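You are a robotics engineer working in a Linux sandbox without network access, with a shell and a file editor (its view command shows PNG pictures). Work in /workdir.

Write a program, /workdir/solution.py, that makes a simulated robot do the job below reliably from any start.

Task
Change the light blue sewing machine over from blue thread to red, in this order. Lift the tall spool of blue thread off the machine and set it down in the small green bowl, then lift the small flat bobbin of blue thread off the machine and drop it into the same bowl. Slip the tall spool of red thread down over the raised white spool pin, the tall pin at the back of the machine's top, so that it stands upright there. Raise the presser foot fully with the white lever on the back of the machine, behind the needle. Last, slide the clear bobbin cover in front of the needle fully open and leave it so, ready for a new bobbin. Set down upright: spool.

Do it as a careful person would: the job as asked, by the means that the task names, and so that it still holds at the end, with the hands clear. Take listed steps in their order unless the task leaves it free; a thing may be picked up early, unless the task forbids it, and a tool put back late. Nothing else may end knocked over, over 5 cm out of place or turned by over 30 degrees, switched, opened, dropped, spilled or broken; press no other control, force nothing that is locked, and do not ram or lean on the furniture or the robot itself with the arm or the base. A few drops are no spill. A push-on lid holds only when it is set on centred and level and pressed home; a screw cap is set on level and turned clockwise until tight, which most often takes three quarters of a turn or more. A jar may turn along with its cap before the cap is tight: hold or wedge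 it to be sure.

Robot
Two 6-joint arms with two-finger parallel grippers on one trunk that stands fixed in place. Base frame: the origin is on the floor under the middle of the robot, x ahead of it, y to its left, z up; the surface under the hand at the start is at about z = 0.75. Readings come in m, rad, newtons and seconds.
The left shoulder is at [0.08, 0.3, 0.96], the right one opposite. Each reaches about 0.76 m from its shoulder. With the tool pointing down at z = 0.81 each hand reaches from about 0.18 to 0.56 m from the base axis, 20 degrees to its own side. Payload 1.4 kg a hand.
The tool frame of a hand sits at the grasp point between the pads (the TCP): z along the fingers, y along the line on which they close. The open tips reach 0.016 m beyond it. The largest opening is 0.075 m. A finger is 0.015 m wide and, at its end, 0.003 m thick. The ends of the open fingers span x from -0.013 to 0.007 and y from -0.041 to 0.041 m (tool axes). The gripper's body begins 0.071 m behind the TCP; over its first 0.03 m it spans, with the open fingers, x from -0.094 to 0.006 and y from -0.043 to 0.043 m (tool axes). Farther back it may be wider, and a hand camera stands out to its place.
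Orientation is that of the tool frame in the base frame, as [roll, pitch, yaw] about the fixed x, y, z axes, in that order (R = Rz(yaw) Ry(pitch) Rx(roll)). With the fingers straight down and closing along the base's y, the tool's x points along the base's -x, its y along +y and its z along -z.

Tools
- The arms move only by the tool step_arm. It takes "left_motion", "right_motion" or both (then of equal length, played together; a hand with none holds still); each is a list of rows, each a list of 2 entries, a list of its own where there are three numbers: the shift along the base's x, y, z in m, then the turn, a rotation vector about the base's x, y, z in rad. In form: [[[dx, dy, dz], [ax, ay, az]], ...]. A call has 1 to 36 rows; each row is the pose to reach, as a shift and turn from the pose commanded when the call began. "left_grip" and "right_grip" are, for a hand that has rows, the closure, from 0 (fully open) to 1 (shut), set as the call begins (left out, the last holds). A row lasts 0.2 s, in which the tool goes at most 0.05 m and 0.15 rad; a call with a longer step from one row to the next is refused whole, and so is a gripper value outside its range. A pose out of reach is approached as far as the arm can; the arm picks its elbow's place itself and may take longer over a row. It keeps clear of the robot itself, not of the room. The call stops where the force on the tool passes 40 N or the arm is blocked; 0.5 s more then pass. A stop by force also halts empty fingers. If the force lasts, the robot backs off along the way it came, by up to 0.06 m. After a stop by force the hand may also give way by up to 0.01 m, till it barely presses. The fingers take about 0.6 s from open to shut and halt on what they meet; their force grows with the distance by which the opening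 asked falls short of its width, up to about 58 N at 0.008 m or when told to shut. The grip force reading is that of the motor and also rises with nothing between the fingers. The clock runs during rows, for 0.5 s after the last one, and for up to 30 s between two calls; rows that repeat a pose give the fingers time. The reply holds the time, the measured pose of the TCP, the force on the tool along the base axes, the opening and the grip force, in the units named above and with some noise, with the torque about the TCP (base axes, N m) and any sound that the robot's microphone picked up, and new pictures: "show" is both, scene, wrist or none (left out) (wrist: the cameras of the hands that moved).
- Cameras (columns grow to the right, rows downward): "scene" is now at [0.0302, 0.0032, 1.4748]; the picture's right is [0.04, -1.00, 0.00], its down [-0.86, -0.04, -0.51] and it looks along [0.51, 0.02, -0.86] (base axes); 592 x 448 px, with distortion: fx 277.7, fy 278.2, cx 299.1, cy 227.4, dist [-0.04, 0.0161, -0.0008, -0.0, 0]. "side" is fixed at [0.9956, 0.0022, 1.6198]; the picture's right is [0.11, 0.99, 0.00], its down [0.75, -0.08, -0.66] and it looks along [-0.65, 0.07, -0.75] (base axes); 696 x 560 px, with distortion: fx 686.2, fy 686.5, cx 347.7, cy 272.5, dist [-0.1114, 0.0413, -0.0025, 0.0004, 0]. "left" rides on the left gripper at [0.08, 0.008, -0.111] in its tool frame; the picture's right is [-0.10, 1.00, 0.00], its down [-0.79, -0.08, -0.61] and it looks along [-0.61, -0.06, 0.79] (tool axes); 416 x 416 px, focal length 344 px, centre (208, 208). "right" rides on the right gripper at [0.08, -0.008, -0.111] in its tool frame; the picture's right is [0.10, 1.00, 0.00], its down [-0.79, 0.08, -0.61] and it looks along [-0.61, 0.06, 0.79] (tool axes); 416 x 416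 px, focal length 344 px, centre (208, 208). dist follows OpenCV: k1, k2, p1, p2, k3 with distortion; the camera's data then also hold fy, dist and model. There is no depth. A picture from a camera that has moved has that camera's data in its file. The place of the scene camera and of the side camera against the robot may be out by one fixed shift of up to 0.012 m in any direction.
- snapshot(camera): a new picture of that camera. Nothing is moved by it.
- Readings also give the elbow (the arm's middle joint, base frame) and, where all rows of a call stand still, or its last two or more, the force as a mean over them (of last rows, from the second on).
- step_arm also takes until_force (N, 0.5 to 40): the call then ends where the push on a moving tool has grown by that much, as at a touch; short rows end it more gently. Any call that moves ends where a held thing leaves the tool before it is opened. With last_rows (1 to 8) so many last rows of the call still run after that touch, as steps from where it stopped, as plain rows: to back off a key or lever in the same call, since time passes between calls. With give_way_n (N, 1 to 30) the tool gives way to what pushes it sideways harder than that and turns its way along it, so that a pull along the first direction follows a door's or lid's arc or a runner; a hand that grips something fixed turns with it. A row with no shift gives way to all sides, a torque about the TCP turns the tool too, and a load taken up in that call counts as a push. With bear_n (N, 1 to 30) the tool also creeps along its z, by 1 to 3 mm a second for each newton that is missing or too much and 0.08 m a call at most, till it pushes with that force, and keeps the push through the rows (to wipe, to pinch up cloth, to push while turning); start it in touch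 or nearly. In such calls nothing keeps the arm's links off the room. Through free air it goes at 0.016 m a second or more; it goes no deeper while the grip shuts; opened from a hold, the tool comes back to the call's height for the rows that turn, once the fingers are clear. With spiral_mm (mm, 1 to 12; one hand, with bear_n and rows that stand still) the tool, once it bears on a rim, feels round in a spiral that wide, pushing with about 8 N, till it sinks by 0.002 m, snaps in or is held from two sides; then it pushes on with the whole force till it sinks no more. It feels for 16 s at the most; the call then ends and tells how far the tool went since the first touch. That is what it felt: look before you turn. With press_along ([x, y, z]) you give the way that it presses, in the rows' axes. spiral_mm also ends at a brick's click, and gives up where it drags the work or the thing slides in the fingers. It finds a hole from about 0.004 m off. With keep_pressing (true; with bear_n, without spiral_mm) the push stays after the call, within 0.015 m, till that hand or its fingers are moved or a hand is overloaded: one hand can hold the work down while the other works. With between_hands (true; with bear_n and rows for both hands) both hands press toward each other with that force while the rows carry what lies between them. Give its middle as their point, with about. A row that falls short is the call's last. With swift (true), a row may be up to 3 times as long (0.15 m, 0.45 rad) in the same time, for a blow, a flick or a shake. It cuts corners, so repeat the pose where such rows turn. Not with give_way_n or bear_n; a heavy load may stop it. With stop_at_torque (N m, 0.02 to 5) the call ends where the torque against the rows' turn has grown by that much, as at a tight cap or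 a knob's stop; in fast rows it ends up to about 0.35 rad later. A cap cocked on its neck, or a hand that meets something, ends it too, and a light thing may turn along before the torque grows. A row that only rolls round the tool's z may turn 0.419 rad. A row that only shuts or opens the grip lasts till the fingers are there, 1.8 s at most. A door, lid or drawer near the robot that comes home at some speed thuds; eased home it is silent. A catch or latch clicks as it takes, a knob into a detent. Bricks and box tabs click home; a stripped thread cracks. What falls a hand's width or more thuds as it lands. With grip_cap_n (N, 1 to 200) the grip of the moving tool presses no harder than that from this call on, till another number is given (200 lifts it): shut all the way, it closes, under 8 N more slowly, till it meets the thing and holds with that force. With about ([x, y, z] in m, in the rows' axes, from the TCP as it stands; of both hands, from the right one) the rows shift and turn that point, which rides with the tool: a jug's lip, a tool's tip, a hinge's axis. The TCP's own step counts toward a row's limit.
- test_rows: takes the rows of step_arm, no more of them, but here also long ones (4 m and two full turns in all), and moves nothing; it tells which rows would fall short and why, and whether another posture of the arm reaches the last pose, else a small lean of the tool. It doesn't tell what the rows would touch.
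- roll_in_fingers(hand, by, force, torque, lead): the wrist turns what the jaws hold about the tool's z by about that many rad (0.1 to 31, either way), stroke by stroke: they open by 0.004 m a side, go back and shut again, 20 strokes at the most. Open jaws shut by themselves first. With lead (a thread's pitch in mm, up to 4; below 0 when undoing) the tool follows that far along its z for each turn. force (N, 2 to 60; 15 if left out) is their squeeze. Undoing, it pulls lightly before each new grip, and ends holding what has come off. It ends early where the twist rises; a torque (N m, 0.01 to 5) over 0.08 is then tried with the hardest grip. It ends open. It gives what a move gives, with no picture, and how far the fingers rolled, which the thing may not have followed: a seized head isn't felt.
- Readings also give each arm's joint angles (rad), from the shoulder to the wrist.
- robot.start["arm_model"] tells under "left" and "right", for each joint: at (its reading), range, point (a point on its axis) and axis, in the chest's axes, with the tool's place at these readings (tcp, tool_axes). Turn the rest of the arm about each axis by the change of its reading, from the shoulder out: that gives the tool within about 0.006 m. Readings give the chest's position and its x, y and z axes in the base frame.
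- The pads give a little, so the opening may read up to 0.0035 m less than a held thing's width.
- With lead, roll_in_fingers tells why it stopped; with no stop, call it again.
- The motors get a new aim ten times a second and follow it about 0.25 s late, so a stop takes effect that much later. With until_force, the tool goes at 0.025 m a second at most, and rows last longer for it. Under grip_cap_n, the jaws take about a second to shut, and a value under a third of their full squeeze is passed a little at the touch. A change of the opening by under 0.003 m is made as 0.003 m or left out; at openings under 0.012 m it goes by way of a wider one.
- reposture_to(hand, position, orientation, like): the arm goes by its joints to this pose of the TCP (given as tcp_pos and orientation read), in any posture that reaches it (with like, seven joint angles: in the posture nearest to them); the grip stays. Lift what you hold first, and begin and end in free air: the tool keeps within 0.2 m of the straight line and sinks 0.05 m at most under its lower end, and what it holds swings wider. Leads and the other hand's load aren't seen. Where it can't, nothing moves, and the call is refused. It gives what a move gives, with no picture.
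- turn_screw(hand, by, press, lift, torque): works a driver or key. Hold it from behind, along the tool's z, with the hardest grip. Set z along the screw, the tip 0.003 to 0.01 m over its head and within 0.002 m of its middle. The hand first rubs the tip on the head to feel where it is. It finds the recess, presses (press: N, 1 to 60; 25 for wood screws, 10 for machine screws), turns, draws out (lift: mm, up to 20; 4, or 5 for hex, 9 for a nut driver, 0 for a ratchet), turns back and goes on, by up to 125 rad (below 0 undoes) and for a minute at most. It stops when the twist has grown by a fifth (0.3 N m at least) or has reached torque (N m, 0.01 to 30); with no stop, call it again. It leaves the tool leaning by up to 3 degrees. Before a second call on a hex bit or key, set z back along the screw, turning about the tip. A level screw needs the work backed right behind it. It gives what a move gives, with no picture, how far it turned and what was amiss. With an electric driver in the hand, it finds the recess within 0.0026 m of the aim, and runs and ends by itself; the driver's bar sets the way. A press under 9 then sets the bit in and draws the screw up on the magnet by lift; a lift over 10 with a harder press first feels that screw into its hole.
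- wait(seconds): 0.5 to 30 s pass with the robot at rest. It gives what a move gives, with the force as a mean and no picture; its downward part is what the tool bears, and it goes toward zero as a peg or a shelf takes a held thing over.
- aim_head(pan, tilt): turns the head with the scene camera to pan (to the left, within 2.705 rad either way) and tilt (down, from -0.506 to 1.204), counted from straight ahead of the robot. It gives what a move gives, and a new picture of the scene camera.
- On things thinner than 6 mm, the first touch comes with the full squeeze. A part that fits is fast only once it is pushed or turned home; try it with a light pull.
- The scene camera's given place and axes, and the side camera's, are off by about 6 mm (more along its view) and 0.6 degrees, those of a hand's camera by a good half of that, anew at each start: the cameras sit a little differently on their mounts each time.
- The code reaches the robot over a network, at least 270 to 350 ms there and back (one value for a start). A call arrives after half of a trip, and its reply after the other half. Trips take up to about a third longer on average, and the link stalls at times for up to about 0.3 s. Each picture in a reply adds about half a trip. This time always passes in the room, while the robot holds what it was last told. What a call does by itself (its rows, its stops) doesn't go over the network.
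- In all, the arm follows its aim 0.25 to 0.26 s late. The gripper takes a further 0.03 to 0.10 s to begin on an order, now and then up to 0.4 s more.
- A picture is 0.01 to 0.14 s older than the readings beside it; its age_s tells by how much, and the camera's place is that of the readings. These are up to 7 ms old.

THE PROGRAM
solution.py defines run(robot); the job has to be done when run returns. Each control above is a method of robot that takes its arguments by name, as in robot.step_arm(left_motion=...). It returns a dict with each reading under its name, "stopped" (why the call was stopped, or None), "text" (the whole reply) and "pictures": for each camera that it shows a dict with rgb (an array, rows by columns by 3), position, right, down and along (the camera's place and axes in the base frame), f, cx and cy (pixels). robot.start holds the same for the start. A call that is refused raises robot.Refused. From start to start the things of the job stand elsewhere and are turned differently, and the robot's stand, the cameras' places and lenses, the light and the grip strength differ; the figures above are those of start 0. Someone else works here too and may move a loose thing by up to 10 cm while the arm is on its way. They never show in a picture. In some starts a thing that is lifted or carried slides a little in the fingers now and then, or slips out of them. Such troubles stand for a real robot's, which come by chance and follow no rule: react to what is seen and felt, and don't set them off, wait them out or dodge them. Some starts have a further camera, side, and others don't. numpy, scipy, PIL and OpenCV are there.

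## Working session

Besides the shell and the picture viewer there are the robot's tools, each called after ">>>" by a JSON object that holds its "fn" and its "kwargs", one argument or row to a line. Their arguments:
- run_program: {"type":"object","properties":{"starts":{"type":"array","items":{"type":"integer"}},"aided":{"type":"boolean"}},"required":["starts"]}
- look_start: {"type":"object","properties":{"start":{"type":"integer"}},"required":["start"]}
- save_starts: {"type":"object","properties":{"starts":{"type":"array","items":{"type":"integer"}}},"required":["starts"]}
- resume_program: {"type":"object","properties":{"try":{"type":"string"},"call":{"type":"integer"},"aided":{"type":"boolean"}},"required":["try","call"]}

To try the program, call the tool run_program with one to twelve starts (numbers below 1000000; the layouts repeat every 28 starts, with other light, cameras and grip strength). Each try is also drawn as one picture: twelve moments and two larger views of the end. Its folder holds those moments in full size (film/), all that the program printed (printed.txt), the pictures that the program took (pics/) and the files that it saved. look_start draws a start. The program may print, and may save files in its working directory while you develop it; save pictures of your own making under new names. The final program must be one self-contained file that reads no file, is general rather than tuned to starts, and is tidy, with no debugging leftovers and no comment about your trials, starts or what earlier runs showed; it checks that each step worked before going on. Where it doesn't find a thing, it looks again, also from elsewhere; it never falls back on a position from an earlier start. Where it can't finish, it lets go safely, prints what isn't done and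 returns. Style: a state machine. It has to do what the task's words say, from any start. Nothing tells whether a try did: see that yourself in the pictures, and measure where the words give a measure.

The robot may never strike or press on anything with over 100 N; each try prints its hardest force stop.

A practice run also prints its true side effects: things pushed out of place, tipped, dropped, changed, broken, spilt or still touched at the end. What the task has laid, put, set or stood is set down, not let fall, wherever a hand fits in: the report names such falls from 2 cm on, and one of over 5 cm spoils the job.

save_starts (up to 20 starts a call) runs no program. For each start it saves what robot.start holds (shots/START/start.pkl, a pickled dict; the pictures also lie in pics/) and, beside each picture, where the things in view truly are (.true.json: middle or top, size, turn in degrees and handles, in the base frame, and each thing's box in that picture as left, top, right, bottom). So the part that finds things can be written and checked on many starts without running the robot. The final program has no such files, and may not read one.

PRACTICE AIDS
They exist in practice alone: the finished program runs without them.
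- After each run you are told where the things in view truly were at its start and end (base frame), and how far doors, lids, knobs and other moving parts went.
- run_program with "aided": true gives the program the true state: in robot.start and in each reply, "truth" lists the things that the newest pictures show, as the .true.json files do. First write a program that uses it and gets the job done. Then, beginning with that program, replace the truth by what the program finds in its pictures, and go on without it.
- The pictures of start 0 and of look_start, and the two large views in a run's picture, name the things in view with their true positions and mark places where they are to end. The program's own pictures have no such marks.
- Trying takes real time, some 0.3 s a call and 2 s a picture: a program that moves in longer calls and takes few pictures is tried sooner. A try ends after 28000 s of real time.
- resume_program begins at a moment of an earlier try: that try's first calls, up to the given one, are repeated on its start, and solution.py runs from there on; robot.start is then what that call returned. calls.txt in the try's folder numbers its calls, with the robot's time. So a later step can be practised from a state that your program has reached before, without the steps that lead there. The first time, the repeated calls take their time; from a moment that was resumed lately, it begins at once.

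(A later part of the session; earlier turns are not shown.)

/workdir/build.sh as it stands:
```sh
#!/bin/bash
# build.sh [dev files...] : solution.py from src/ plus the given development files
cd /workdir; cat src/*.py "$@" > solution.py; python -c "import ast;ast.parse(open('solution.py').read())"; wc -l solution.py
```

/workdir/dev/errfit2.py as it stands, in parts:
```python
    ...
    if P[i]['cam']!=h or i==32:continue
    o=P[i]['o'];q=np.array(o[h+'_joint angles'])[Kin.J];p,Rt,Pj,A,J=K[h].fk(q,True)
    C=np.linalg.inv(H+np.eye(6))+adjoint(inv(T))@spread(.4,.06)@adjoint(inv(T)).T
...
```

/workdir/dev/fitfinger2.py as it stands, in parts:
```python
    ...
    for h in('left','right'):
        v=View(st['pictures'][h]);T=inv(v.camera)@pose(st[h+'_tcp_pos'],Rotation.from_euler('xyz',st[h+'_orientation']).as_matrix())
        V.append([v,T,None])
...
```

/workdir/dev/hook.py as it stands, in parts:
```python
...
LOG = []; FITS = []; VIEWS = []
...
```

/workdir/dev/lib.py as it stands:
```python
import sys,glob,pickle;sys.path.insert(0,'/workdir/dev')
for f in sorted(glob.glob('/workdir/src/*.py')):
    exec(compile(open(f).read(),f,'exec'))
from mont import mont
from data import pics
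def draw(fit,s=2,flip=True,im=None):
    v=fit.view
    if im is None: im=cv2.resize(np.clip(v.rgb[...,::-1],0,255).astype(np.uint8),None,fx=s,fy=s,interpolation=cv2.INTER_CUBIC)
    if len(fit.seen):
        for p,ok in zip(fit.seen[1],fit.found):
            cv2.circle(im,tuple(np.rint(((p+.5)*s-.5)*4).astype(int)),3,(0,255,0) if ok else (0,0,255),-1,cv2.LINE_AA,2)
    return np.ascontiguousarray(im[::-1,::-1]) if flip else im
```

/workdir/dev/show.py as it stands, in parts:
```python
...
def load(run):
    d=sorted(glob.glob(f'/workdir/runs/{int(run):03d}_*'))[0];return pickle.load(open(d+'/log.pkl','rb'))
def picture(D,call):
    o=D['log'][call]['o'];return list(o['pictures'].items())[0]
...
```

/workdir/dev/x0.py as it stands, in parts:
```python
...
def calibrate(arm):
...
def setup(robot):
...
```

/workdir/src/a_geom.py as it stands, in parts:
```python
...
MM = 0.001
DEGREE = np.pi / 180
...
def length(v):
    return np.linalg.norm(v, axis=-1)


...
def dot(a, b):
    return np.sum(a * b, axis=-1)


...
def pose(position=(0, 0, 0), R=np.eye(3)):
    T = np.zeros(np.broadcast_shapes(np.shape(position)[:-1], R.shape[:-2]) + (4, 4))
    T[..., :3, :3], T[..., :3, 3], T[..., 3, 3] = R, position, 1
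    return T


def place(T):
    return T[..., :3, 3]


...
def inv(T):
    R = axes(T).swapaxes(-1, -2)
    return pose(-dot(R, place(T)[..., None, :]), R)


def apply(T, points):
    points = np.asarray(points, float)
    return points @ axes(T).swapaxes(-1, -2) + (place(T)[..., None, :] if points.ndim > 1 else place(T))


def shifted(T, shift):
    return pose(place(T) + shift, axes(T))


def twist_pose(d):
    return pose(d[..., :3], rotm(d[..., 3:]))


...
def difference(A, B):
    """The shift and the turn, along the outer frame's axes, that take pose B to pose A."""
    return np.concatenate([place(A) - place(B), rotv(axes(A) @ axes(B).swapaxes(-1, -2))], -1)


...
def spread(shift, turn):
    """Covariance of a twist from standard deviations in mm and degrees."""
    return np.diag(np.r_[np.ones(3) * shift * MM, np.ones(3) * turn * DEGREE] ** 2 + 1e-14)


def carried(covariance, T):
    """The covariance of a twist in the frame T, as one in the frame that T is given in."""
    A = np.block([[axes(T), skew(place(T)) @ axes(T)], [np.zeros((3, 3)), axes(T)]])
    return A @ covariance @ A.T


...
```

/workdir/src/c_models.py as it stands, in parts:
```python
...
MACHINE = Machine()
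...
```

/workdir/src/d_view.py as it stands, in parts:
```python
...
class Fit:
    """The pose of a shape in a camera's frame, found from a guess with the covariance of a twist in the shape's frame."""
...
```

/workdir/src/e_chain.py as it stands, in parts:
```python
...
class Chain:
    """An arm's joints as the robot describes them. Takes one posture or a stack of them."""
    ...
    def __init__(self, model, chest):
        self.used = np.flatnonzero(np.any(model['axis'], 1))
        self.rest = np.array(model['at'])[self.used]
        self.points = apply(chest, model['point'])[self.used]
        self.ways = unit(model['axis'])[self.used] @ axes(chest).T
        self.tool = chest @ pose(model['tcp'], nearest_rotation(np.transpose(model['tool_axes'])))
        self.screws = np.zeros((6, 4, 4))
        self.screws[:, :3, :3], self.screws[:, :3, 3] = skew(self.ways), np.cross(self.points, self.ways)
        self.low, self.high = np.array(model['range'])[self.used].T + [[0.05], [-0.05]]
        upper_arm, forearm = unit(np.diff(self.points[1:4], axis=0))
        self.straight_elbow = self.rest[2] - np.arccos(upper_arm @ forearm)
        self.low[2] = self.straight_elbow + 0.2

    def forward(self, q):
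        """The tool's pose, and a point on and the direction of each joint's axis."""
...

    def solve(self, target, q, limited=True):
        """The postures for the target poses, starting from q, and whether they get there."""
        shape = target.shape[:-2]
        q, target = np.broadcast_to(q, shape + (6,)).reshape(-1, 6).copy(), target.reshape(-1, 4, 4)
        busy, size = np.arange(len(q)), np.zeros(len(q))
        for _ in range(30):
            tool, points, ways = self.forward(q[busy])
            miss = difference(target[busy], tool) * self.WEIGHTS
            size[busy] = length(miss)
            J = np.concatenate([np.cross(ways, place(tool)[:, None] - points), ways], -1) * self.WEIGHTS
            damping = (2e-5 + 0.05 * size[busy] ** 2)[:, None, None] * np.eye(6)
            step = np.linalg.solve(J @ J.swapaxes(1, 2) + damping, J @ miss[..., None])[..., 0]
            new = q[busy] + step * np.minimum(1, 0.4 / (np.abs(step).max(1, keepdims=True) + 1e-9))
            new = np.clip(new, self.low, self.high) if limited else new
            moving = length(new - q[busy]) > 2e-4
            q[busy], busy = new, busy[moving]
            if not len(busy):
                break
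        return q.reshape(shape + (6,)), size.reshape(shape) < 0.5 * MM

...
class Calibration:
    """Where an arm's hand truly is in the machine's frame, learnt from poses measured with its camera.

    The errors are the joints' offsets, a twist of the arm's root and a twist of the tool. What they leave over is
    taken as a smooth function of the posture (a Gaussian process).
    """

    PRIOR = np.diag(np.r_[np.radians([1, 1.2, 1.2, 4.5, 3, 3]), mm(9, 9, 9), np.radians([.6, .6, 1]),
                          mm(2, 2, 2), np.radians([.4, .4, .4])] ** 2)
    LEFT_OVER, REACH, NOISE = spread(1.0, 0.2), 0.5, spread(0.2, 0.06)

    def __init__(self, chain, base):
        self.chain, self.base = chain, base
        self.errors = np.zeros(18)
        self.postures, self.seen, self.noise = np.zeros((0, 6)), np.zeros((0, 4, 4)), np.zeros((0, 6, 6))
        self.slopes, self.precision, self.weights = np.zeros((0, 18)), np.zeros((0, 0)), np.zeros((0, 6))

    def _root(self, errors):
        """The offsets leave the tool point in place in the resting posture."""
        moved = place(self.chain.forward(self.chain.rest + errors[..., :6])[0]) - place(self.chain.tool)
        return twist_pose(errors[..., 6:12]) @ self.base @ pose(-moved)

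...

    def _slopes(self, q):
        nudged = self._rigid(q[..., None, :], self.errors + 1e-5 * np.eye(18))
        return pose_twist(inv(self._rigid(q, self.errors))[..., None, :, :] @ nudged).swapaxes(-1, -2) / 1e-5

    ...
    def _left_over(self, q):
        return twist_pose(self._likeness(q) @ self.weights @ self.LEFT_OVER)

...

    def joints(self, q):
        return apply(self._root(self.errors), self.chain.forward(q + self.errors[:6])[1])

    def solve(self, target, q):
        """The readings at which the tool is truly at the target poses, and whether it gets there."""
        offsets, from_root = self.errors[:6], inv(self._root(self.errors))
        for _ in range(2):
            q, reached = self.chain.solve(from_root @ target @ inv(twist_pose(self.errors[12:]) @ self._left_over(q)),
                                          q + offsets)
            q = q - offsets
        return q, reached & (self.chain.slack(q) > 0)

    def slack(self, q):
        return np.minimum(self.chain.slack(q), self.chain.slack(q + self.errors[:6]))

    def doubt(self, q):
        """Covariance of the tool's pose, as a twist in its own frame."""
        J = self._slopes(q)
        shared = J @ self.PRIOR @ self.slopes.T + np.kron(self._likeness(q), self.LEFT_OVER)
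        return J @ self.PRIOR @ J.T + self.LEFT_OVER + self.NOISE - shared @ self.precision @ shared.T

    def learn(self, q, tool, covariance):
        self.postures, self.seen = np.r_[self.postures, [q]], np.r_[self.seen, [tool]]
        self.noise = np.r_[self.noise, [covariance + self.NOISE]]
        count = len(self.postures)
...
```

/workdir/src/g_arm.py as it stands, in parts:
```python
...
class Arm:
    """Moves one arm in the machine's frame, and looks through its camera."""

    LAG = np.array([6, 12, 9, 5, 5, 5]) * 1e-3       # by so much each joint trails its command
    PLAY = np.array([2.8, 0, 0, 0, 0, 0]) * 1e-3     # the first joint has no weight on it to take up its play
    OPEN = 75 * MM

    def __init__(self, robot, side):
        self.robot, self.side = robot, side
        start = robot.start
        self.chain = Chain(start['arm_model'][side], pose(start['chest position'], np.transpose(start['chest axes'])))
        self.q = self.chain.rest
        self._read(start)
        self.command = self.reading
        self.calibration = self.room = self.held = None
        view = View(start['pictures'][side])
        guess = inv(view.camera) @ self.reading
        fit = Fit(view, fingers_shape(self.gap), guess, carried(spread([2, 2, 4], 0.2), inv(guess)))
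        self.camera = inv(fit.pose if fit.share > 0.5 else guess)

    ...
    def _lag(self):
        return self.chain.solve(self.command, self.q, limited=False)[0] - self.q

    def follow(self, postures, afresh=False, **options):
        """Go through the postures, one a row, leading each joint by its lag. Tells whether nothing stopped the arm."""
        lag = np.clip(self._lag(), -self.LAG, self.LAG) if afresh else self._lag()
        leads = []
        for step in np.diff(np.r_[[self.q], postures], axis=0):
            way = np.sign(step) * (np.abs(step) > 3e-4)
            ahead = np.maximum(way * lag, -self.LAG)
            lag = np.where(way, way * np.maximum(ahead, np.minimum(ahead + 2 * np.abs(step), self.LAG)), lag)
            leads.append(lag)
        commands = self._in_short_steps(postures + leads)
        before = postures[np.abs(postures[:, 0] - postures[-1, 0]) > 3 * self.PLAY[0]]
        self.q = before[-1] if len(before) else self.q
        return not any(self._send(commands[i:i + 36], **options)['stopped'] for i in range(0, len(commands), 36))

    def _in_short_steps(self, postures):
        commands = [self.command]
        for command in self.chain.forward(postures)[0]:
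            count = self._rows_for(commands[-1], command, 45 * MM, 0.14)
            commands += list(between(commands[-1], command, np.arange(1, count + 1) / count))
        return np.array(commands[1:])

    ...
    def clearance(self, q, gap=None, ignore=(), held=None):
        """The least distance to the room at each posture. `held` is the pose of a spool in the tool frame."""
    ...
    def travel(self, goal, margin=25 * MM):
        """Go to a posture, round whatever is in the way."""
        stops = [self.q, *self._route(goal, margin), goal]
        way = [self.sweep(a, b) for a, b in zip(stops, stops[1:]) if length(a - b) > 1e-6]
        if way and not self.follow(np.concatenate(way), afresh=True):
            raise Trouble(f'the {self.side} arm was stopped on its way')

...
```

```bash
cd /workdir/dev; cat > em.py <<'EOF'
from show import *
from scipy.optimize import least_squares
np.set_printoptions(linewidth=220, suppress=True, precision=2)
SC=np.r_[[1e3]*3,[57.3]*3]
def data(runs,side,M,skip=()):
    Q=[];T=[];C=[]
    for run in runs:
        D=load(run);st=D['log'][0]['o']
        ch=Chain(st['arm_model'][side], pose(st['chest position'], np.transpose(st['chest axes'])))
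        ms=[v['mount'] for v in D['views'] if v['side']==side]
        for f in D['fits']:
            if 'body' not in f['names'] or f['size']!=416 or f['share']<.55 or (run,f['call']) in skip: continue
            c,p=picture(D,f['call'])
            if c!=side: continue
            o=D['log'][f['call']]['o']
            rd=pose(o[side+'_tcp_pos'],Rotation.from_euler('xyz',o[side+'_orientation']).as_matrix())
            qr=ch.solve(rd,np.array(o[side+'_joint angles'])[ch.used],limited=False)[0]
            Q.append(qr);T.append(M@inv(ms[0]@f['pose']));C.append((run,f['call']))
    return ch,np.array(Q),np.array(T),C
def jac(ch,q):
    tool,pts,ways=ch.forward(q)
    return np.concatenate([np.cross(ways, place(tool)[...,None,:] - pts), ways], -1).swapaxes(-1,-2)
EOF
cat > /tmp/t.py <<'EOF'
from em import *
ch,Q,T,C=data((7,8),'left',pose((0.65,-0.083,0.75)),skip=[(8,39)])
def model(p,kind):
    d0,s,lam,w=p[:6],p[6:9],p[9],p[10]
    W=np.r_[1,1,1,w,w,w]
    def step(q,e):
        J=jac(ch,q)*W[:,None]
        return (J.swapaxes(1,2)@np.linalg.solve(J@J.swapaxes(1,2)+lam**2*np.eye(6),np.broadcast_to(e*W,(len(q),6))[...,None]))[...,0]
    e=np.r_[s,0,0,0]
    if kind=='read': q=Q+d0+step(Q,e)
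    if kind=='off': q=Q+d0+step(Q+d0,e)
    if kind=='exact': return shifted(ch.forward(Q+d0)[0],s)
    if kind=='two':
        goal=shifted(ch.forward(Q+d0)[0],s);q=Q+d0
        for _ in range(2): q=q+step(q,difference(goal,ch.forward(q)[0]))
    return ch.forward(q)[0]
for kind in ('exact','read','off','two'):
    def res(p):
        P=twist_pose(p[11:17])@model(p,kind)@twist_pose(p[17:23])
        return np.r_[(difference(T,P)*SC*[1,1,1,4,4,4]).ravel(),p[11:17]*SC*[.5,.5,.5,5,5,5],p[17:23]*SC*[.5,.5,.5,3,3,3],p[:3]*57.3*.5]
    p=np.zeros(23);p[3]=-.12;p[6]=-.028;p[9]=0.01;p[10]=.3
    r=least_squares(res,p,x_scale=.01);p=r.x
    R=r.fun[:len(Q)*6].reshape(-1,6)/[1,1,1,4,4,4]
    print(kind,'cost',r.cost.round(1),'d0',np.degrees(p[:6]),'s',p[6:9]*1e3,'lam %.4f w %.3f'%tuple(p[9:11]),p[11:17]*SC,p[17:23]*SC,'rms',R.std(0))
    if kind=='read':
        for c,q,x in zip(C,Q,R): print(c,q,x.round(1))
    print('home error',difference(ch.forward(ch.rest+p[:6])[0],ch.tool)*SC)
EOF
python < /tmp/t.py
```

```text
exact cost 177.8 d0 [ 0.42  2.19 -4.45 -4.53 -0.17 -0.02] s [-35.    13.56  -4.29] lam -2.1773 w 2.179 [ 0.   -0.   -0.    0.08 -0.04 -0.  ] [-2.16 -2.26 -0.11 -0.06  0.11  0.05] rms [2.32 1.91 1.62 0.17 0.15 0.16]
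home error [40.03 -3.45  1.65 -0.22 -6.79 -0.45]
read cost 42.1 d0 [ 0.3  -0.04  0.16 -6.96  0.06 -0.26] s [-28.16   2.11   3.31] lam 0.0121 w 0.436 [ 0.59  0.26 -0.39 -0.02  0.02 -0.03] [-0.06 -0.13 -1.43 -0.02  0.11  0.  ] rms [1.01 0.86 0.46 0.15 0.14 0.17]
(7, 5) [ 0.6   0.19  1.46  0.96  1.47 -0.09] [ 0.1  0.5  0.1  0.1 -0.   0.2]
(7, 7) [ 0.32  0.66  1.14  0.91  1.06 -0.87] [-0.8 -0.7  0.3 -0.   0.1 -0.1]
(7, 9) [0.66 0.41 1.31 0.98 1.54 0.39] [-0.2  0.2  0.2  0.1  0.   0.1]
(7, 11) [ 0.45  0.48  1.7   0.26  1.19 -0.24] [-0.6 -0.6  0.4  0.   0.  -0.2]
(7, 13) [ 0.47  0.9   0.9   0.17  1.27 -0.08] [ 2.7  0.4 -0.1  0.1  0.1 -0. ]
(7, 15) [ 0.4   0.77  1.3   0.58  0.84 -0.76] [0.6 0.8 0.6 0.2 0.  0.2]
(7, 19) [ 0.39  0.95  1.27  0.28  1.54 -0.03] [-0.4 -2.  -0.2 -0.3  0.1 -0.3]
(7, 21) [0.43 0.24 1.6  0.71 1.63 0.07] [-0.4  0.5  0.7 -0.3  0.1 -0.1]
(8, 5) [ 0.6   0.2   1.45  0.97  1.47 -0.09] [-0.4  0.3 -0.1  0.1 -0.   0.1]
(8, 7) [ 0.32  0.66  1.14  0.91  1.06 -0.87] [-0.9 -0.7  0.2  0.1  0.1 -0.1]
(8, 9) [0.66 0.41 1.31 0.99 1.54 0.39] [ 0.3  0.4 -0.2  0.1 -0.   0.2]
(8, 11) [ 0.45  0.48  1.7   0.26  1.18 -0.24] [-0.6 -1.   0.4  0.1  0.  -0.1]
(8, 13) [ 0.4   0.7   0.99  1.01  1.15 -0.63] [-0.5 -1.4  0.2  0.1  0.1 -0.2]
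(8, 15) [ 0.4   0.8   0.8   1.15  1.15 -0.63] [-0.2 -1.5  0.4  0.1 -0.  -0.2]
(8, 17) [ 0.4   0.85  0.68  1.28  1.15 -0.63] [ 0.7  0.   0.3 -0.  -0.  -0. ]
(8, 19) [ 0.4   0.91  0.62  1.27  1.15 -0.63] [1.1 0.8 0.3 0.1 0.  0. ]
(8, 21) [ 0.4   0.96  0.53  1.27  1.15 -0.63] [ 1.2  0.7  0.5 -0.  -0.1  0.2]
(8, 23) [ 0.4   1.01  0.52  1.27  1.15 -0.63] [ 0.5  1.1  0.1 -0.1 -0.1  0.1]
(8, 25) [ 0.4   0.98  0.56  1.09  1.15 -0.63] [-1.   0.8 -0.6  0.   0.  -0. ]
(8, 27) [ 0.4   1.    0.53  0.9   1.15 -0.63] [-1.6 -0.5 -0.5  0.2 -0.  -0.3]
(8, 29) [ 0.4   1.    0.83  0.89  1.15 -0.63] [-2.2  0.  -1.2  0.1  0.2 -0.3]
(8, 31) [ 0.39  0.7   1.11  1.3   1.15 -0.63] [ 0.2 -0.9 -0.6 -0.1 -0.3  0. ]
(8, 33) [ 0.4   0.6   1.3   1.3   1.15 -0.63] [-0.7  1.6 -0.9 -0.5 -0.5  0.4]
(8, 35) [ 0.4   0.51  1.55  1.05  1.15 -0.63] [ 1.5  0.   0.2 -0.1 -0.2  0. ]
(8, 37) [ 0.41  0.77  1.29  0.59  1.15 -0.62] [-0.4 -0.1  0.1  0.   0.1 -0. ]
(8, 40) [ 0.52  1.1   0.51  1.29  1.14 -0.63] [ 1.2  0.7 -0.4  0.1 -0.1  0.1]
(8, 42) [ 0.52  1.1   0.51  1.29  1.14 -0.63] [ 0.9  0.7 -0.4  0.1 -0.   0.1]
home error [28.66 -1.68 -3.71  0.03 -6.84 -0.55]
off cost 40.4 d0 [ 0.23 -0.05  0.16 -7.06 -0.11 -0.23] s [-29.08   1.02   3.87] lam 0.0118 w 0.416 [ 0.56  0.36 -0.55 -0.04  0.05 -0.03] [ 0.38 -0.05 -1.33 -0.02  0.21  0.  ] rms [1.   0.84 0.46 0.14 0.14 0.16]
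home error [29.09 -1.79 -3.7  -0.15 -6.95 -0.46]
two cost 59.5 d0 [ 0.12  0.35 -1.16 -6.33 -0.   -0.24] s [-38.99   7.12  -1.74] lam 0.0000 w 0.622 [ 2.27 -0.21  1.02  0.08  0.31 -0.12] [-1.29 -1.04 -1.58  0.1   0.15  0.02] rms [1.21 1.03 0.67 0.16 0.16 0.16]
home error [32.6  -0.79 -0.63 -0.03 -7.15 -0.36]
```

```bash
cd /workdir; python - <<'EOF'
import re
p='src/e_chain.py';s=open(p).read()
s=s.replace('''    def solve(self, target, q, limited=True):''','''    def jacobian(self, q):
        """The tool's pose, and for each joint the shift and turn that it gives the tool."""
        tool, points, ways = self.forward(q)
        return tool, np.concatenate([np.cross(ways, place(tool)[..., None, :] - points), ways], -1)

    def solve(self, target, q, limited=True):''')
s=s.replace('''            tool, points, ways = self.forward(q[busy])
''','''            tool, J = self.jacobian(q[busy])
''')
s=s.replace('''            J = np.concatenate([np.cross(ways, place(tool)[:, None] - points), ways], -1) * self.WEIGHTS
''','''            J = J * self.WEIGHTS
''')
s=s.replace('''new = np.clip(new, self.low, self.high) if limited else new''','''new = np.clip(new, self.low, self.high) if limited else np.maximum(new, self.elbow_up)''')
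s=s.replace('''        self.low[2] = self.straight_elbow + 0.2
''','''        self.low[2] = self.straight_elbow + 0.2
        self.elbow_up = np.where(np.arange(6) == 2, self.straight_elbow + 0.02, -np.inf)
''')
a=s.index('    def _root(self, errors):');b=s.index('    def _slopes(self, q):')
s=s[:a]+'''    def deflection(self, q, errors=None):
        """By how much the links stand off the motors: the offsets, and a bend that makes up for their shift at rest."""
        offsets = (self.errors if errors is None else errors)[..., :6]
        moved = place(self.chain.forward(self.chain.rest + offsets)[0]) - place(self.chain.tool)
        J = self.chain.jacobian(q)[1] * self.BEND_WEIGHTS
        bend = np.linalg.solve(J @ J.swapaxes(-1, -2) + self.BEND_DAMPING * np.eye(6), J[..., :3])
        return offsets - dot(bend, moved[..., None, :])

    def _root(self, errors):
        return twist_pose(errors[..., 6:12]) @ self.base

    def _rigid(self, q, errors):
        return self._root(errors) @ self.chain.forward(q + self.deflection(q, errors))[0] @ twist_pose(errors[..., 12:])

'''+s[b:]
a=s.index('    def joints(self, q):');b=s.index('    def doubt(self, q):')
s=s[:a]+'''    def joints(self, q):
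        return apply(self._root(self.errors), self.chain.forward(q + self.deflection(q))[1])

    def solve(self, target, q):
        """The readings at which the tool is truly at the target poses, and whether it gets there."""
        from_root, elbow = inv(self._root(self.errors)), np.eye(6)[2]
        links = q + self.deflection(q)
        for _ in range(2):
            goal = from_root @ target @ inv(twist_pose(self.errors[12:]) @ self._left_over(q))
            links, reached = self.chain.solve(goal, links, limited=False)
            q = np.maximum(links, self.chain.elbow_up + 0.8)
            for _ in range(6):
                deflection = self.deflection(q)
                miss, slope = links - q - deflection, (self.deflection(q + 1e-3 * elbow) - deflection) / 1e-3
                q = q + miss - slope * np.clip(miss[..., 2:3] / np.maximum(1 + slope[..., 2:3], 0.15), -0.3, 0.3)
                q = np.maximum(q, self.chain.elbow_up)
        return q, reached & (length(miss) < 1e-3) & (self.slack(q) > 0)

    def slack(self, q):
        """How far the postures keep from the joints' ends and from the arm's farthest reach, in rad."""
        bent = [q[..., 2] + more + self.deflection(q + more * np.eye(6)[2])[..., 2] for more in (0, -0.1)]
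        return np.minimum(self.chain.slack(q), np.minimum(bent[0] - self.chain.straight_elbow - 0.1, 10 * (bent[0] - bent[1])))

'''+s[b:]
s=s.replace('''    LEFT_OVER, REACH, NOISE''','''    BEND_WEIGHTS, BEND_DAMPING = np.array([1, 1, 1, 0.43, 0.43, 0.43]), 1.45e-4
    LEFT_OVER, REACH, NOISE''')
open(p,'w').write(s)
p='src/g_arm.py';s=open(p).read()
s=s.replace('''        lag = np.clip(self._lag(), -self.LAG''','''        postures = self._unhurried(postures)
        lag = np.clip(self._lag(), -self.LAG''')
s=s.replace('''    def _in_short_steps(self''','''    def _unhurried(self, postures):
        """The same way with rows put in wherever the links would not settle as fast as the motors move."""
        if self.calibration is None:
            return postures
        way = np.r_[[self.q], postures]
        counts = np.abs(np.diff(self.calibration.deflection(way), axis=0)).max(1) // self.SETTLING + 1
        return np.concatenate([np.linspace(a, b, int(n) + 1)[1:] for a, b, n in zip(way, postures, counts)])

    def _in_short_steps(self''')
s=s.replace('''    OPEN = 75 * MM
''','''    SETTLING = 0.6 * DEGREE                          # the most that a link's deflection changes in a row
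    OPEN = 75 * MM
''')
open(p,'w').write(s)
EOF
cat > dev/x2.py <<'EOF'
def probe(arm, q=None, tag='', wait=0):
    if q is not None:
        q = np.array(q)
        c = arm.clearance(q) / MM
        if c < 20: print('skip', q, c); return
        arm.travel(q)
    if wait: arm.robot.wait(seconds=wait)
    view = arm.picture()
    fit = Fit(view, MACHINE, inv(view.camera), carried(spread(8, 1.5), arm.tool))
    d = difference(inv(arm.camera @ fit.pose), arm.tool)
    FITS[-1]['q'] = arm.q
    print('#%d' % (len(LOG) - 1), tag, 'q', np.array2string(arm.q, precision=2), 'd3 %.0f' % np.degrees(arm.calibration.deflection(arm.q)[2]), fit.count, '%.2f' % fit.share, 'off', d * SC)

def run(robot):
    arms, room = setup(robot)
    for a in arms:
        home = a.q
        calibrate(a)
        s = 1 if a.side == 'left' else -1
        for j3 in (1.3, 0.9, 0.7, 0.6, 0.5, 0.42, 0.35):
            for j1 in np.arange(0.5, -0.5, -0.05):
                q = np.array((s * j1, 0.98 - (j3 - 0.53) * 0.55, j3, 1.2 - 0.45 * (j3 - 0.53), 1.57 - s * 0.5, -s * 0.6))
                if a.clearance(q) > 45 * MM: break
            probe(a, q, wait=1 if j3 > 0.55 else 3)
        a.travel(home)
EOF
./build.sh dev/x0.py dev/x2.py dev/hook.py; cd dev; cat > /tmp/t.py <<'EOF'
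from em import *
import time
ch,Q,T,C=data((8,),'left',pose((0.65,-0.083,0.75)),skip=[(8,39)])
for off in (-7,7,0):
    cal=Calibration(ch,np.eye(4));cal.errors[3]=np.radians(off)
    tools=cal.tool(Q);t=time.time();q,ok=cal.solve(tools,ch.rest);print(time.time()-t)
    print(off,np.c_[Q[:,2],q[:,2],np.abs(q-Q).max(1),ok,cal.slack(Q),np.degrees(cal.deflection(Q)[:,2])].T)
EOF
python < /tmp/t.py
```

```text
1136 solution.py
0.014308691024780273
-7 [[ 1.45  1.14  1.31  1.7   0.99  0.8   0.68  0.62  0.53  0.52  0.56  0.53  0.83  1.11  1.3   1.55  1.29  0.51  0.51]
 [ 1.45  1.14  1.31  1.7   0.99  0.8   0.68  0.62  0.63  0.66  0.62  0.65  0.83  1.11  1.3   1.55  1.29  0.67  0.67]
 [ 0.    0.    0.    0.    0.    0.    0.    0.    0.1   0.15  0.06  0.12  0.    0.    0.    0.    0.    0.16  0.15]
 [ 1.    1.    1.    1.    1.    1.    1.    0.    0.    1.    0.    1.    1.    1.    1.    1.    1.    1.    1.  ]
 [ 0.52  0.57  0.5   0.96  0.48  0.33  0.21  0.15 -0.03 -0.07 -0.03 -0.07  0.39  0.18  0.19  0.43  0.85 -0.09 -0.09]
 [ 5.91 12.07  7.25  7.98 13.6  17.68 21.35 24.64 29.83 31.71 28.49 30.62 18.87 12.36 10.35  8.8  11.27 32.   31.86]]
0.019994258880615234
7 [[  1.45   1.14   1.31   1.7    0.99   0.8    0.68   0.62   0.53   0.52   0.56   0.53   0.83   1.11   1.3    1.55   1.29   0.51   0.51]
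 [  1.45   1.14   1.31   1.7    0.99   0.8    0.68   0.64   0.74   0.78   0.71   0.76   0.83   1.11   1.3    1.55   1.29   0.79   0.79]
 [  0.     0.     0.     0.     0.     0.     0.     0.02   0.21   0.26   0.15   0.23   0.     0.     0.     0.     0.     0.28   0.27]
 [  1.     1.     1.     1.     1.     1.     1.     0.     1.     1.     1.     1.     1.     1.     1.     1.     1.     1.     1.  ]
 [  0.52   0.57   0.5    1.02   0.43   0.18   0.01  -0.11  -0.28  -0.33  -0.23  -0.3    0.18   0.18   0.19   0.43   0.77  -0.35  -0.34]
 [ -4.79 -10.99  -6.15  -7.37 -12.27 -15.99 -19.27 -22.34 -27.1  -29.08 -26.06 -28.02 -17.73 -11.28  -9.44  -8.06 -10.58 -29.74 -29.61]]
0.015325546264648438
0 [[1.45 1.14 1.31 1.7  0.99 0.8  0.68 0.62 0.53 0.52 0.56 0.53 0.83 1.11 1.3  1.55 1.29 0.51 0.51]
 [1.45 1.14 1.31 1.7  0.99 0.8  0.68 0.62 0.53 0.52 0.56 0.53 0.83 1.11 1.3  1.55 1.29 0.51 0.51]
 [0.   0.   0.   0.   0.   0.   0.   0.   0.   0.   0.   0.   0.   0.   0.   0.   0.   0.   0.  ]
 [1.   1.   1.   1.   1.   1.   1.   1.   1.   1.   1.   1.   1.   1.   1.   1.   1.   1.   1.  ]
 [0.52 0.57 0.5  1.   0.48 0.33 0.21 0.18 0.09 0.08 0.12 0.09 0.39 0.18 0.19 0.43 0.85 0.07 0.07]
 [0.   0.   0.   0.   0.   0.   0.   0.   0.   0.   0.   0.   0.   0.   0.   0.   0.   0.   0.  ]]
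```

>>> {"fn": "run_program", "kwargs": {
  "starts": [21,38,0],
  "aided": true
}}

```text
start 21: the program ran to its end; ended at 83 s after 33 calls; force stops 1, the hardest at 40 N; side effects: none; picture: runs/009_start21/film.png
truly, at the start (base frame, m): thread spool middle [0.65, -0.083, 1.008], turned 0.0 degrees; small bowl middle [0.318, -0.114, 0.773], turned -45.0 degrees; wound bobbin middle [0.67, -0.106, 0.996], turned 0.0 degrees; thread spool middle [0.668, 0.019, 0.772], turned 143.0 degrees; spool pin seat top [0.65, -0.083, 0.986], turned 0.0 degrees; presser foot lever middle [0.501, -0.041, 0.885], turned to -0.0 degrees (shut 0.0, open 55.0); bobbin cover middle [0.503, -0.141, 0.816], slid to 0.0 (shut 0.0, open 0.034); wound bobbin middle [0.535, -0.28, 0.756], turned 0.0 degrees; stitch dial middle [0.574, -0.17, 0.947], turned to 40.0 degrees (shut 0.0, open 280.0); presser foot middle [0.5, -0.088, 0.843], slid to -0.0 (shut 0.0, open 0.008); sewing machine middle [0.573, -0.113, 0.875], turned 0.0 degrees; dotted cotton patch middle [0.602, -0.536, 0.751], its own corners [[0.539, -0.624, 0.751], [0.667, -0.618, 0.751], [0.662, -0.451, 0.751], [0.535, -0.458, 0.752]], 100% lying open; winder spindle middle [0.67, -0.106, 0.995], turned to -0.0 degrees (shut 0.0, open 360.0); power switch middle [0.713, -0.141, 0.853], slid to -0.0 (shut 0.0, open 0.01); thread spool middle [0.725, -0.39, 0.772], turned 0.0 degrees; pedal plug middle [0.718, -0.135, 0.809], turned 90.0 degrees
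truly, at the end (base frame, m): thread spool middle [0.65, -0.083, 1.008], turned 0.0 degrees; small bowl middle [0.318, -0.114, 0.773], turned -45.0 degrees; wound bobbin middle [0.67, -0.106, 0.996], turned 0.0 degrees; thread spool middle [0.668, 0.019, 0.772], turned 143.0 degrees; spool pin seat top [0.65, -0.083, 0.986], turned 0.0 degrees; presser foot lever middle [0.501, -0.041, 0.885], turned to -0.0 degrees (shut 0.0, open 55.0); bobbin cover middle [0.503, -0.141, 0.816], slid to 0.0 (shut 0.0, open 0.034); presser foot middle [0.5, -0.088, 0.843], slid to -0.0 (shut 0.0, open 0.008); needle bar middle [0.502, -0.101, 0.873], slid to 0.0003 (shut 0.0, open 0.022); sewing machine middle [0.573, -0.113, 0.875], turned 0.0 degrees; tension dial middle [0.517, -0.154, 0.954], turned to 80.0 degrees (shut 0.0, open 160.0); winder spindle middle [0.67, -0.106, 0.995], turned to -0.0 degrees (shut 0.0, open 360.0); stitch dial middle [0.574, -0.17, 0.947], turned to 40.0 degrees (shut 0.0, open 280.0); handwheel middle [0.72, -0.113, 0.94], turned to -0.0 degrees (shut 0.0, open 360.0); accessory drawer middle [0.615, -0.135, 0.767], slid to 0.0 (shut 0.0, open 0.06); reverse lever middle [0.655, -0.163, 0.851], slid to -0.0 (shut 0.0, open 0.012)
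truly, parts that move: presser foot lever turns from 0 (shut) to 55 (open) degrees: -0 at the start, -0 to -0 on the way, -0 at the end; bobbin cover slides from 0 (shut) to 34 (open) mm: 0 at the start, 0 to 0 on the way, 0 at the end; stitch dial turns from 0 (shut) to 280 (open) degrees: 40 at the start, 40 to 40 on the way, 40 at the end; presser foot slides from 0 (shut) to 8 (open) mm: -0 at the start, -0 to -0 on the way, -0 at the end; winder spindle turns from 0 (shut) to 360 (open) degrees: -0 at the start, -0 to -0 on the way, -0 at the end; power switch slides from 0 (shut) to 10 (open) mm: -0 at the start, -0 to -0 on the way, -0 at the end; handwheel turns from 0 (shut) to 360 (open) degrees: -0 at the start, -0 to -0 on the way, -0 at the end; needle bar slides from 0 (shut) to 22 (open) mm: 0.3 at the start, 0.3 to 0.3 on the way, 0.3 at the end
machine [644.4 -85.1 755.3  -0.4  -0.    0.3]
view 0.0 -1.0 0.0
  #5 left fit 233 0.91 ok moved [-5.9  9.6 -5.   0.8  4.1  0.8] at [-260.   154.4  272. ] h-49 p62
view 0.0 -1.0 0.0
  #7 left fit 359 0.79 ok moved [ 0.9  1.1  0.2 -0.   0.3 -0.1] at [-127.8  156.1  209.3] h-66 p48
view 0.0 -1.0 30.0
  #9 left fit 186 0.70 ok moved [ 1.   1.   0.3  0.1 -0.1 -0. ] at [-239.5   65.6  276.2] h-46 p65
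view 0.0 -1.0 30.0
  #11 left fit 370 0.88 ok moved [ 0.5 -0.5 -0.3 -0.1  0.   0.2] at [-190.9  125.8  172.4] h-56 p39
left offsets [-0.  -0.  -0.2  4.4 -1.   1.1] [-4.2  1.5  4.1 -0.  -0.   0.3] [ 0.2 -0.4 -0.5  0.2 -0.2 -0. ]
#14  q [ 0.5   0.55  1.3   0.86  1.07 -0.6 ] d3 -5 272 0.79 off [ 0.4 -0.9  0.1  0.1 -0.2  0.1]
#17  q [ 0.4   0.77  0.91  1.03  1.07 -0.6 ] d3 -8 296 0.70 off [ 0.5 -0.2 -0.3 -0.1 -0.  -0.1]
#20  q [ 0.4   0.88  0.71  1.11  1.07 -0.6 ] d3 -10 308 0.71 off [ 0.9  0.2 -0.   0.   0.1 -0.1]
#23  q [ 0.4   0.93  0.61  1.16  1.07 -0.6 ] d3 -12 344 0.77 off [ 0.6  0.3  0.2 -0.   0.1 -0.3]
#26  q [ 0.35  1.01  0.46  1.23  1.07 -0.6 ] d3 -18 367 0.80 off [-1.4  1.1 -1.5 -0.1  0.2 -0.2]
#29  q [ 0.35  1.03  0.44  1.24  1.07 -0.6 ] d3 -18 393 0.84 off [-2.5  1.9 -1.9 -0.2  0.2 -0.3]
#32  q [ 0.35  1.05  0.43  1.25  1.07 -0.6 ] d3 -19 355 0.81 off [-2.6  1.3 -2.1 -0.1  0.2 -0.3]
  #33 stopped: stopped in row 2 (left hand): the force on the tool passed its limit at 40 N (the readings are from after the stop); the commanded pose is now the measured one
Traceback (most recent call last):
  File "solution.py", line 1134, in run
    try: _run(Logged(robot))
         ~~~~^^^^^^^^^^^^^^^
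  File "solution.py", line 1102, in run
    a.travel(home)
    ~~~~~~~~^^^^^^
  File "solution.py", line 952, in travel
    raise Trouble(f'the {self.side} arm was stopped on its way')
<run_path>.Trouble: the left arm was stopped on its way

start 38: the program ran to its end; ended at 58 s after 24 calls; force stops 1, the hardest at 40 N; side effects: none; picture: runs/009_start38/film.png
truly, at the start (base frame, m): thread spool middle [0.65, -0.033, 1.008], turned 0.0 degrees; small bowl middle [0.335, -0.189, 0.773], turned -94.0 degrees; wound bobbin middle [0.67, -0.056, 0.996], turned 0.0 degrees; thread spool middle [0.713, 0.114, 0.772], turned -57.0 degrees; spool pin seat top [0.65, -0.033, 0.986], turned 0.0 degrees; presser foot lever middle [0.501, 0.009, 0.885], turned to -0.0 degrees (shut 0.0, open 55.0); empty bobbin middle [0.545, -0.35, 0.756], turned 0.0 degrees; wound bobbin middle [0.535, -0.23, 0.756], turned 0.0 degrees; stitch dial middle [0.574, -0.12, 0.947], turned to 40.0 degrees (shut 0.0, open 280.0); presser foot middle [0.5, -0.038, 0.843], slid to -0.0 (shut 0.0, open 0.008); dotted cotton patch middle [0.602, -0.486, 0.751], its own corners [[0.539, -0.574, 0.751], [0.667, -0.568, 0.751], [0.662, -0.401, 0.751], [0.535, -0.408, 0.752]], 100% lying open; sewing machine middle [0.573, -0.063, 0.875], turned 0.0 degrees; reverse lever middle [0.655, -0.113, 0.851], slid to -0.0 (shut 0.0, open 0.012); accessory drawer middle [0.615, -0.085, 0.767], slid to 0.0 (shut 0.0, open 0.06); thread spool middle [0.725, -0.34, 0.772], turned 0.0 degrees; power switch middle [0.713, -0.091, 0.853], slid to -0.0 (shut 0.0, open 0.01)
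truly, at the end (base frame, m): thread spool middle [0.65, -0.033, 1.008], turned 0.0 degrees; small bowl middle [0.335, -0.189, 0.773], turned -94.0 degrees; wound bobbin middle [0.67, -0.056, 0.996], turned 0.0 degrees; thread spool middle [0.713, 0.114, 0.772], turned -57.0 degrees; spool pin seat top [0.65, -0.033, 0.986], turned 0.0 degrees; presser foot lever middle [0.501, 0.009, 0.885], turned to -0.0 degrees (shut 0.0, open 55.0); bobbin cover middle [0.503, -0.091, 0.816], slid to 0.0 (shut 0.0, open 0.034); presser foot middle [0.5, -0.038, 0.843], slid to -0.0 (shut 0.0, open 0.008); needle bar middle [0.502, -0.051, 0.873], slid to 0.0003 (shut 0.0, open 0.022); sewing machine middle [0.573, -0.063, 0.875], turned 0.0 degrees; tension dial middle [0.517, -0.104, 0.954], turned to 80.0 degrees (shut 0.0, open 160.0); stitch dial middle [0.574, -0.12, 0.947], turned to 40.0 degrees (shut 0.0, open 280.0); handwheel middle [0.72, -0.063, 0.94], turned to -0.0 degrees (shut 0.0, open 360.0); power plug middle [0.72, -0.043, 0.802], turned 90.0 degrees; reverse lever middle [0.655, -0.113, 0.851], slid to -0.0 (shut 0.0, open 0.012); accessory drawer middle [0.615, -0.085, 0.767], slid to 0.0 (shut 0.0, open 0.06)
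truly, parts that move: presser foot lever turns from 0 (shut) to 55 (open) degrees: -0 at the start, -0 to -0 on the way, -0 at the end; stitch dial turns from 0 (shut) to 280 (open) degrees: 40 at the start, 40 to 40 on the way, 40 at the end; presser foot slides from 0 (shut) to 8 (open) mm: -0 at the start, -0 to -0 on the way, -0 at the end; reverse lever slides from 0 (shut) to 12 (open) mm: -0 at the start, -0 to -0 on the way, -0 at the end; accessory drawer slides from 0 (shut) to 60 (open) mm: 0 at the start, 0 to 0 on the way, 0 at the end; power switch slides from 0 (shut) to 10 (open) mm: -0 at the start, -0 to -0 on the way, -0 at the end; handwheel turns from 0 (shut) to 360 (open) degrees: -0 at the start, -0 to -0 on the way, -0 at the end; bobbin cover slides from 0 (shut) to 34 (open) mm: 0 at the start, 0 to 0 on the way, 0 at the end
machine [646.4 -26.9 752.4   0.   -0.    0.7]
view 0.0 -1.0 0.0
  #5 left fit 302 0.95 ok moved [ -1.9  20.1 -17.1   3.1   8.2   2. ] at [-265.8  155.4  260.1] h-47 p66
view 0.0 -1.0 0.0
  #7 left fit 363 0.87 ok moved [ 0.4  3.2  1.5 -0.1 -0.3 -0. ] at [-144.8  159.7  203. ] h-64 p48
view 0.0 -1.0 30.0
  #9 left fit 192 0.72 ok moved [ 0.5  0.2 -0.9  0.1  0.2 -0.1] at [-248.6   58.9  274.7] h-43 p65
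view 0.0 -1.0 0.0
  #11 left fit 368 0.84 ok moved [ 1.3  0.3  0.1  0.1  0.  -0. ] at [-181.8   99.6  166.7] h-53 p39
left offsets [-0.8  0.5  0.2  7.9 -1.2  1.2] [-4.6  8.9  3.   0.6 -0.3  0.5] [-0.  -0.2 -0.2 -0.1  0.1 -0. ]
#14  q [ 0.4   0.56  1.3   0.85  1.07 -0.6 ] d3 -11 273 0.79 off [ 0.6 -0.3  0.1 -0.  -0.1  0.1]
#17  q [ 0.3   0.77  0.92  1.02  1.07 -0.61] d3 -18 358 0.83 off [ 1.2  0.2  0.8  0.   0.2 -0.3]
#20  q [ 0.3   0.87  0.73  1.1   1.07 -0.6 ] d3 -23 369 0.80 off [ 0.9  0.5  0.5 -0.1  0.2 -0.3]
#23  q [ 0.25  0.95  0.62  1.14  1.07 -0.6 ] d3 -30 319 0.91 off [-0.8  0.3 -1.1  0.1  0.2 -0.2]
  #24 stopped: stopped in row 2 (left hand): the force on the tool passed its limit at 40 N (the readings are from after the stop); the commanded pose is now the measured one
Traceback (most recent call last):
  File "solution.py", line 1134, in run
    try: _run(Logged(robot))
         ~~~~^^^^^^^^^^^^^^^
  File "solution.py", line 1101, in run
    probe(a, q, wait=1 if j3 > 0.55 else 3)
    ~~~~~^^^^^^^^^^^^^^^^^^^^^^^^^^^^^^^^^^
  File "solution.py", line 1083, in probe
    arm.travel(q)
    ~~~~~~~~~~^^^
  File "solution.py", line 952, in travel
    raise Trouble(f'the {self.side} arm was stopped on its way')
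<run_path>.Trouble: the left arm was stopped on its way

start 0: the program ran to its end; ended at 138 s after 63 calls; force stops 0; side effects: none; picture: runs/009_start0/film.png
truly, at the start (base frame, m): thread spool middle [0.6, 0.117, 1.008], turned 0.0 degrees; small bowl middle [0.316, -0.1, 0.773], turned 160.0 degrees; wound bobbin middle [0.62, 0.094, 0.996], turned 0.0 degrees; thread spool middle [0.625, 0.23, 0.772], turned -126.0 degrees; spool pin seat top [0.6, 0.117, 0.986], turned 0.0 degrees; presser foot lever middle [0.451, 0.159, 0.885], turned to -0.0 degrees (shut 0.0, open 55.0); bobbin cover middle [0.453, 0.059, 0.816], slid to 0.0 (shut 0.0, open 0.034); empty bobbin middle [0.495, -0.2, 0.756], turned 0.0 degrees; presser foot middle [0.45, 0.112, 0.843], slid to -0.0 (shut 0.0, open 0.008); dotted cotton patch middle [0.552, -0.336, 0.751], its own corners [[0.489, -0.424, 0.751], [0.617, -0.418, 0.751], [0.612, -0.251, 0.751], [0.485, -0.258, 0.752]], 100% lying open; sewing machine middle [0.523, 0.087, 0.875], turned 0.0 degrees; tension dial middle [0.467, 0.046, 0.954], turned to 80.0 degrees (shut 0.0, open 160.0); wound bobbin middle [0.485, -0.08, 0.756], turned 0.0 degrees; button middle [0.55, -0.51, 0.752], turned 160.0 degrees; spool pin middle [0.6, 0.117, 1.01], slid to 0.032 (shut 0.0, open 0.032); stitch dial middle [0.524, 0.03, 0.947], turned to 40.0 degrees (shut 0.0, open 280.0)
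truly, at the end (base frame, m): thread spool middle [0.6, 0.117, 1.008], turned 0.0 degrees; small bowl middle [0.316, -0.1, 0.773], turned 160.0 degrees; wound bobbin middle [0.62, 0.094, 0.996], turned 0.0 degrees; thread spool middle [0.625, 0.23, 0.772], turned -126.0 degrees; spool pin seat top [0.6, 0.117, 0.986], turned 0.0 degrees; presser foot lever middle [0.451, 0.159, 0.885], turned to -0.0 degrees (shut 0.0, open 55.0); bobbin cover middle [0.453, 0.059, 0.816], slid to 0.0 (shut 0.0, open 0.034); presser foot middle [0.45, 0.112, 0.843], slid to -0.0 (shut 0.0, open 0.008); tension dial middle [0.467, 0.046, 0.954], turned to 80.0 degrees (shut 0.0, open 160.0); spool pin middle [0.6, 0.117, 1.01], slid to 0.032 (shut 0.0, open 0.032); sewing machine middle [0.523, 0.087, 0.875], turned 0.0 degrees; stitch dial middle [0.524, 0.03, 0.947], turned to 40.0 degrees (shut 0.0, open 280.0); empty bobbin middle [0.495, -0.2, 0.756], turned 0.0 degrees; winder spindle middle [0.62, 0.094, 0.995], turned to -0.0 degrees (shut 0.0, open 360.0); dotted cotton patch middle [0.552, -0.336, 0.751], its own corners [[0.489, -0.424, 0.751], [0.617, -0.418, 0.751], [0.612, -0.251, 0.751], [0.485, -0.258, 0.752]], 100% lying open; wound bobbin middle [0.485, -0.08, 0.756], turned 0.0 degrees
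truly, parts that move: presser foot lever turns from 0 (shut) to 55 (open) degrees: -0 at the start, -0 to -0 on the way, -0 at the end; bobbin cover slides from 0 (shut) to 34 (open) mm: 0 at the start, 0 to 0 on the way, 0 at the end; presser foot slides from 0 (shut) to 8 (open) mm: -0 at the start, -0 to -0 on the way, -0 at the end; tension dial turns from 0 (shut) to 160 (open) degrees: 80 at the start, 80 to 80 on the way, 80 at the end; spool pin slides from 0 (shut) to 32 (open) mm: 32 at the start, 32 to 32 on the way, 32 at the end; stitch dial turns from 0 (shut) to 280 (open) degrees: 40 at the start, 40 to 40 on the way, 40 at the end; winder spindle turns from 0 (shut) to 360 (open) degrees: -0 at the start, -0 to -0 on the way, -0 at the end; reverse lever slides from 0 (shut) to 12 (open) mm: -0 at the start, -0 to -0 on the way, -0 at the end
machine [596.4 117.6 754.7   0.2   0.1  -0.2]
view 0.0 -1.0 0.0
  #5 left fit 293 0.86 ok moved [-5.8  1.   5.4 -1.9  1.1  1.3] at [-302.5   95.8  280.5] h-34 p59
view 0.0 -1.0 0.0
  #7 left fit 317 0.84 ok moved [ 0.4 -0.   0.6  0.3  0.2 -0.2] at [-179.8  139.   206. ] h-52 p49
view 0.0 -1.0 30.0
  #9 left fit 124 0.64 ok moved [-0.1  0.1 -0.2  0.2  0.1 -0. ] at [-265.2   22.3  277.7] h-31 p64
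view 0.0 -1.0 30.0
  #11 left fit 279 0.83 ok moved [ 0.1  0.1 -0.   0.   0.1 -0.1] at [-227.    96.2  170.6] h-41 p39
left offsets [ 0.1  0.  -0.2  0.3 -1.2  2.3] [-3.6  1.3  4.3  0.3  0.1 -0.1] [ 0.1 -0.  -0.4  0.1  0.1 -0. ]
#14  q [-0.    0.55  1.31  0.85  1.07 -0.6 ] d3 -0 244 0.97 off [ 0.6  1.3 -0.7  0.   0.2 -0.2]
#17  q [-0.    0.76  0.92  1.02  1.07 -0.6 ] d3 -0 194 0.97 off [ 1.2  1.6 -0.8  0.1  0.2 -0.4]
#20  q [-0.    0.88  0.72  1.11  1.07 -0.6 ] d3 -1 181 0.96 off [ 0.4  1.1 -1.1  0.   0.2 -0.3]
#23  q [ 0.    0.94  0.61  1.16  1.07 -0.6 ] d3 -1 180 0.96 off [ 0.7  1.2 -1.1  0.1  0.2 -0.3]
#26  q [ 0.    0.97  0.55  1.18  1.07 -0.59] d3 -1 167 0.94 off [ 1.   0.9 -1.1  0.1  0.3 -0.5]
#29  q [ 0.    1.04  0.42  1.25  1.07 -0.6 ] d3 -1 179 0.95 off [ 0.7  1.  -0.9  0.1  0.3 -0.3]
#32  q [ 0.    1.08  0.35  1.28  1.07 -0.6 ] d3 -1 178 0.94 off [ 1.   0.7 -0.9  0.2  0.3 -0.4]
view 0.0 -1.0 0.0
  #35 right fit 315 0.88 ok moved [-7.6  5.4  8.5  0.5 -1.3 -3.3] at [-256.6 -207.3  284.6] h44 p58
view 0.0 -1.0 0.0
  #37 right fit 424 0.85 ok moved [-0.2  0.4 -1.3 -0.2  0.4 -0.3] at [-122.8 -220.1  207.7] h86 p48
view 0.0 -1.0 30.0
  #39 right fit 269 0.91 ok moved [-0.6  1.1 -0.8  0.1 -0.   0.2] at [-242.1 -128.6  278.1] h19 p64
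view 0.0 -1.0 0.0
  #41 right fit 417 0.87 ok moved [ 0.9  0.3  0.4 -0.2  0.2 -0.1] at [-168.8 -168.5  170.7] h57 p39
right offsets [ 0.2  0.4 -0.5 -1.6  1.6  2.9] [-5.4 -1.6  2.5 -0.4 -0.  -0.2] [-0.1  0.1 -0.5  0.1 -0.1  0. ]
#44  q [-0.5   0.56  1.29  0.86  2.07  0.6 ] d3 3 0 0.00 off [ 0.  0. -0. -0. -0. -0.]
#47  q [-0.5   0.77  0.91  1.03  2.07  0.6 ] d3 4 0 0.00 off [ 0.  0. -0. -0.  0.  0.]
#50  q [-0.5   0.88  0.7   1.12  2.07  0.6 ] d3 6 0 0.00 off [ 0.  0. -0.  0. -0. -0.]
#53  q [-0.5   0.94  0.6   1.17  2.07  0.6 ] d3 7 0 0.00 off [ 0.  0. -0.  0.  0. -0.]
#56  q [-0.5   0.98  0.52  1.2   2.07  0.6 ] d3 9 0 0.00 off [ 0.  0. -0.  0.  0.  0.]
#59  q [-0.5   1.03  0.42  1.25  2.07  0.6 ] d3 11 0 0.00 off [ 0.  0. -0.  0.  0.  0.]
#62  q [-0.5   1.06  0.41  1.25  2.07  0.6 ] d3 11 0 0.00 off [ 0.  0. -0. -0. -0. -0.]
```

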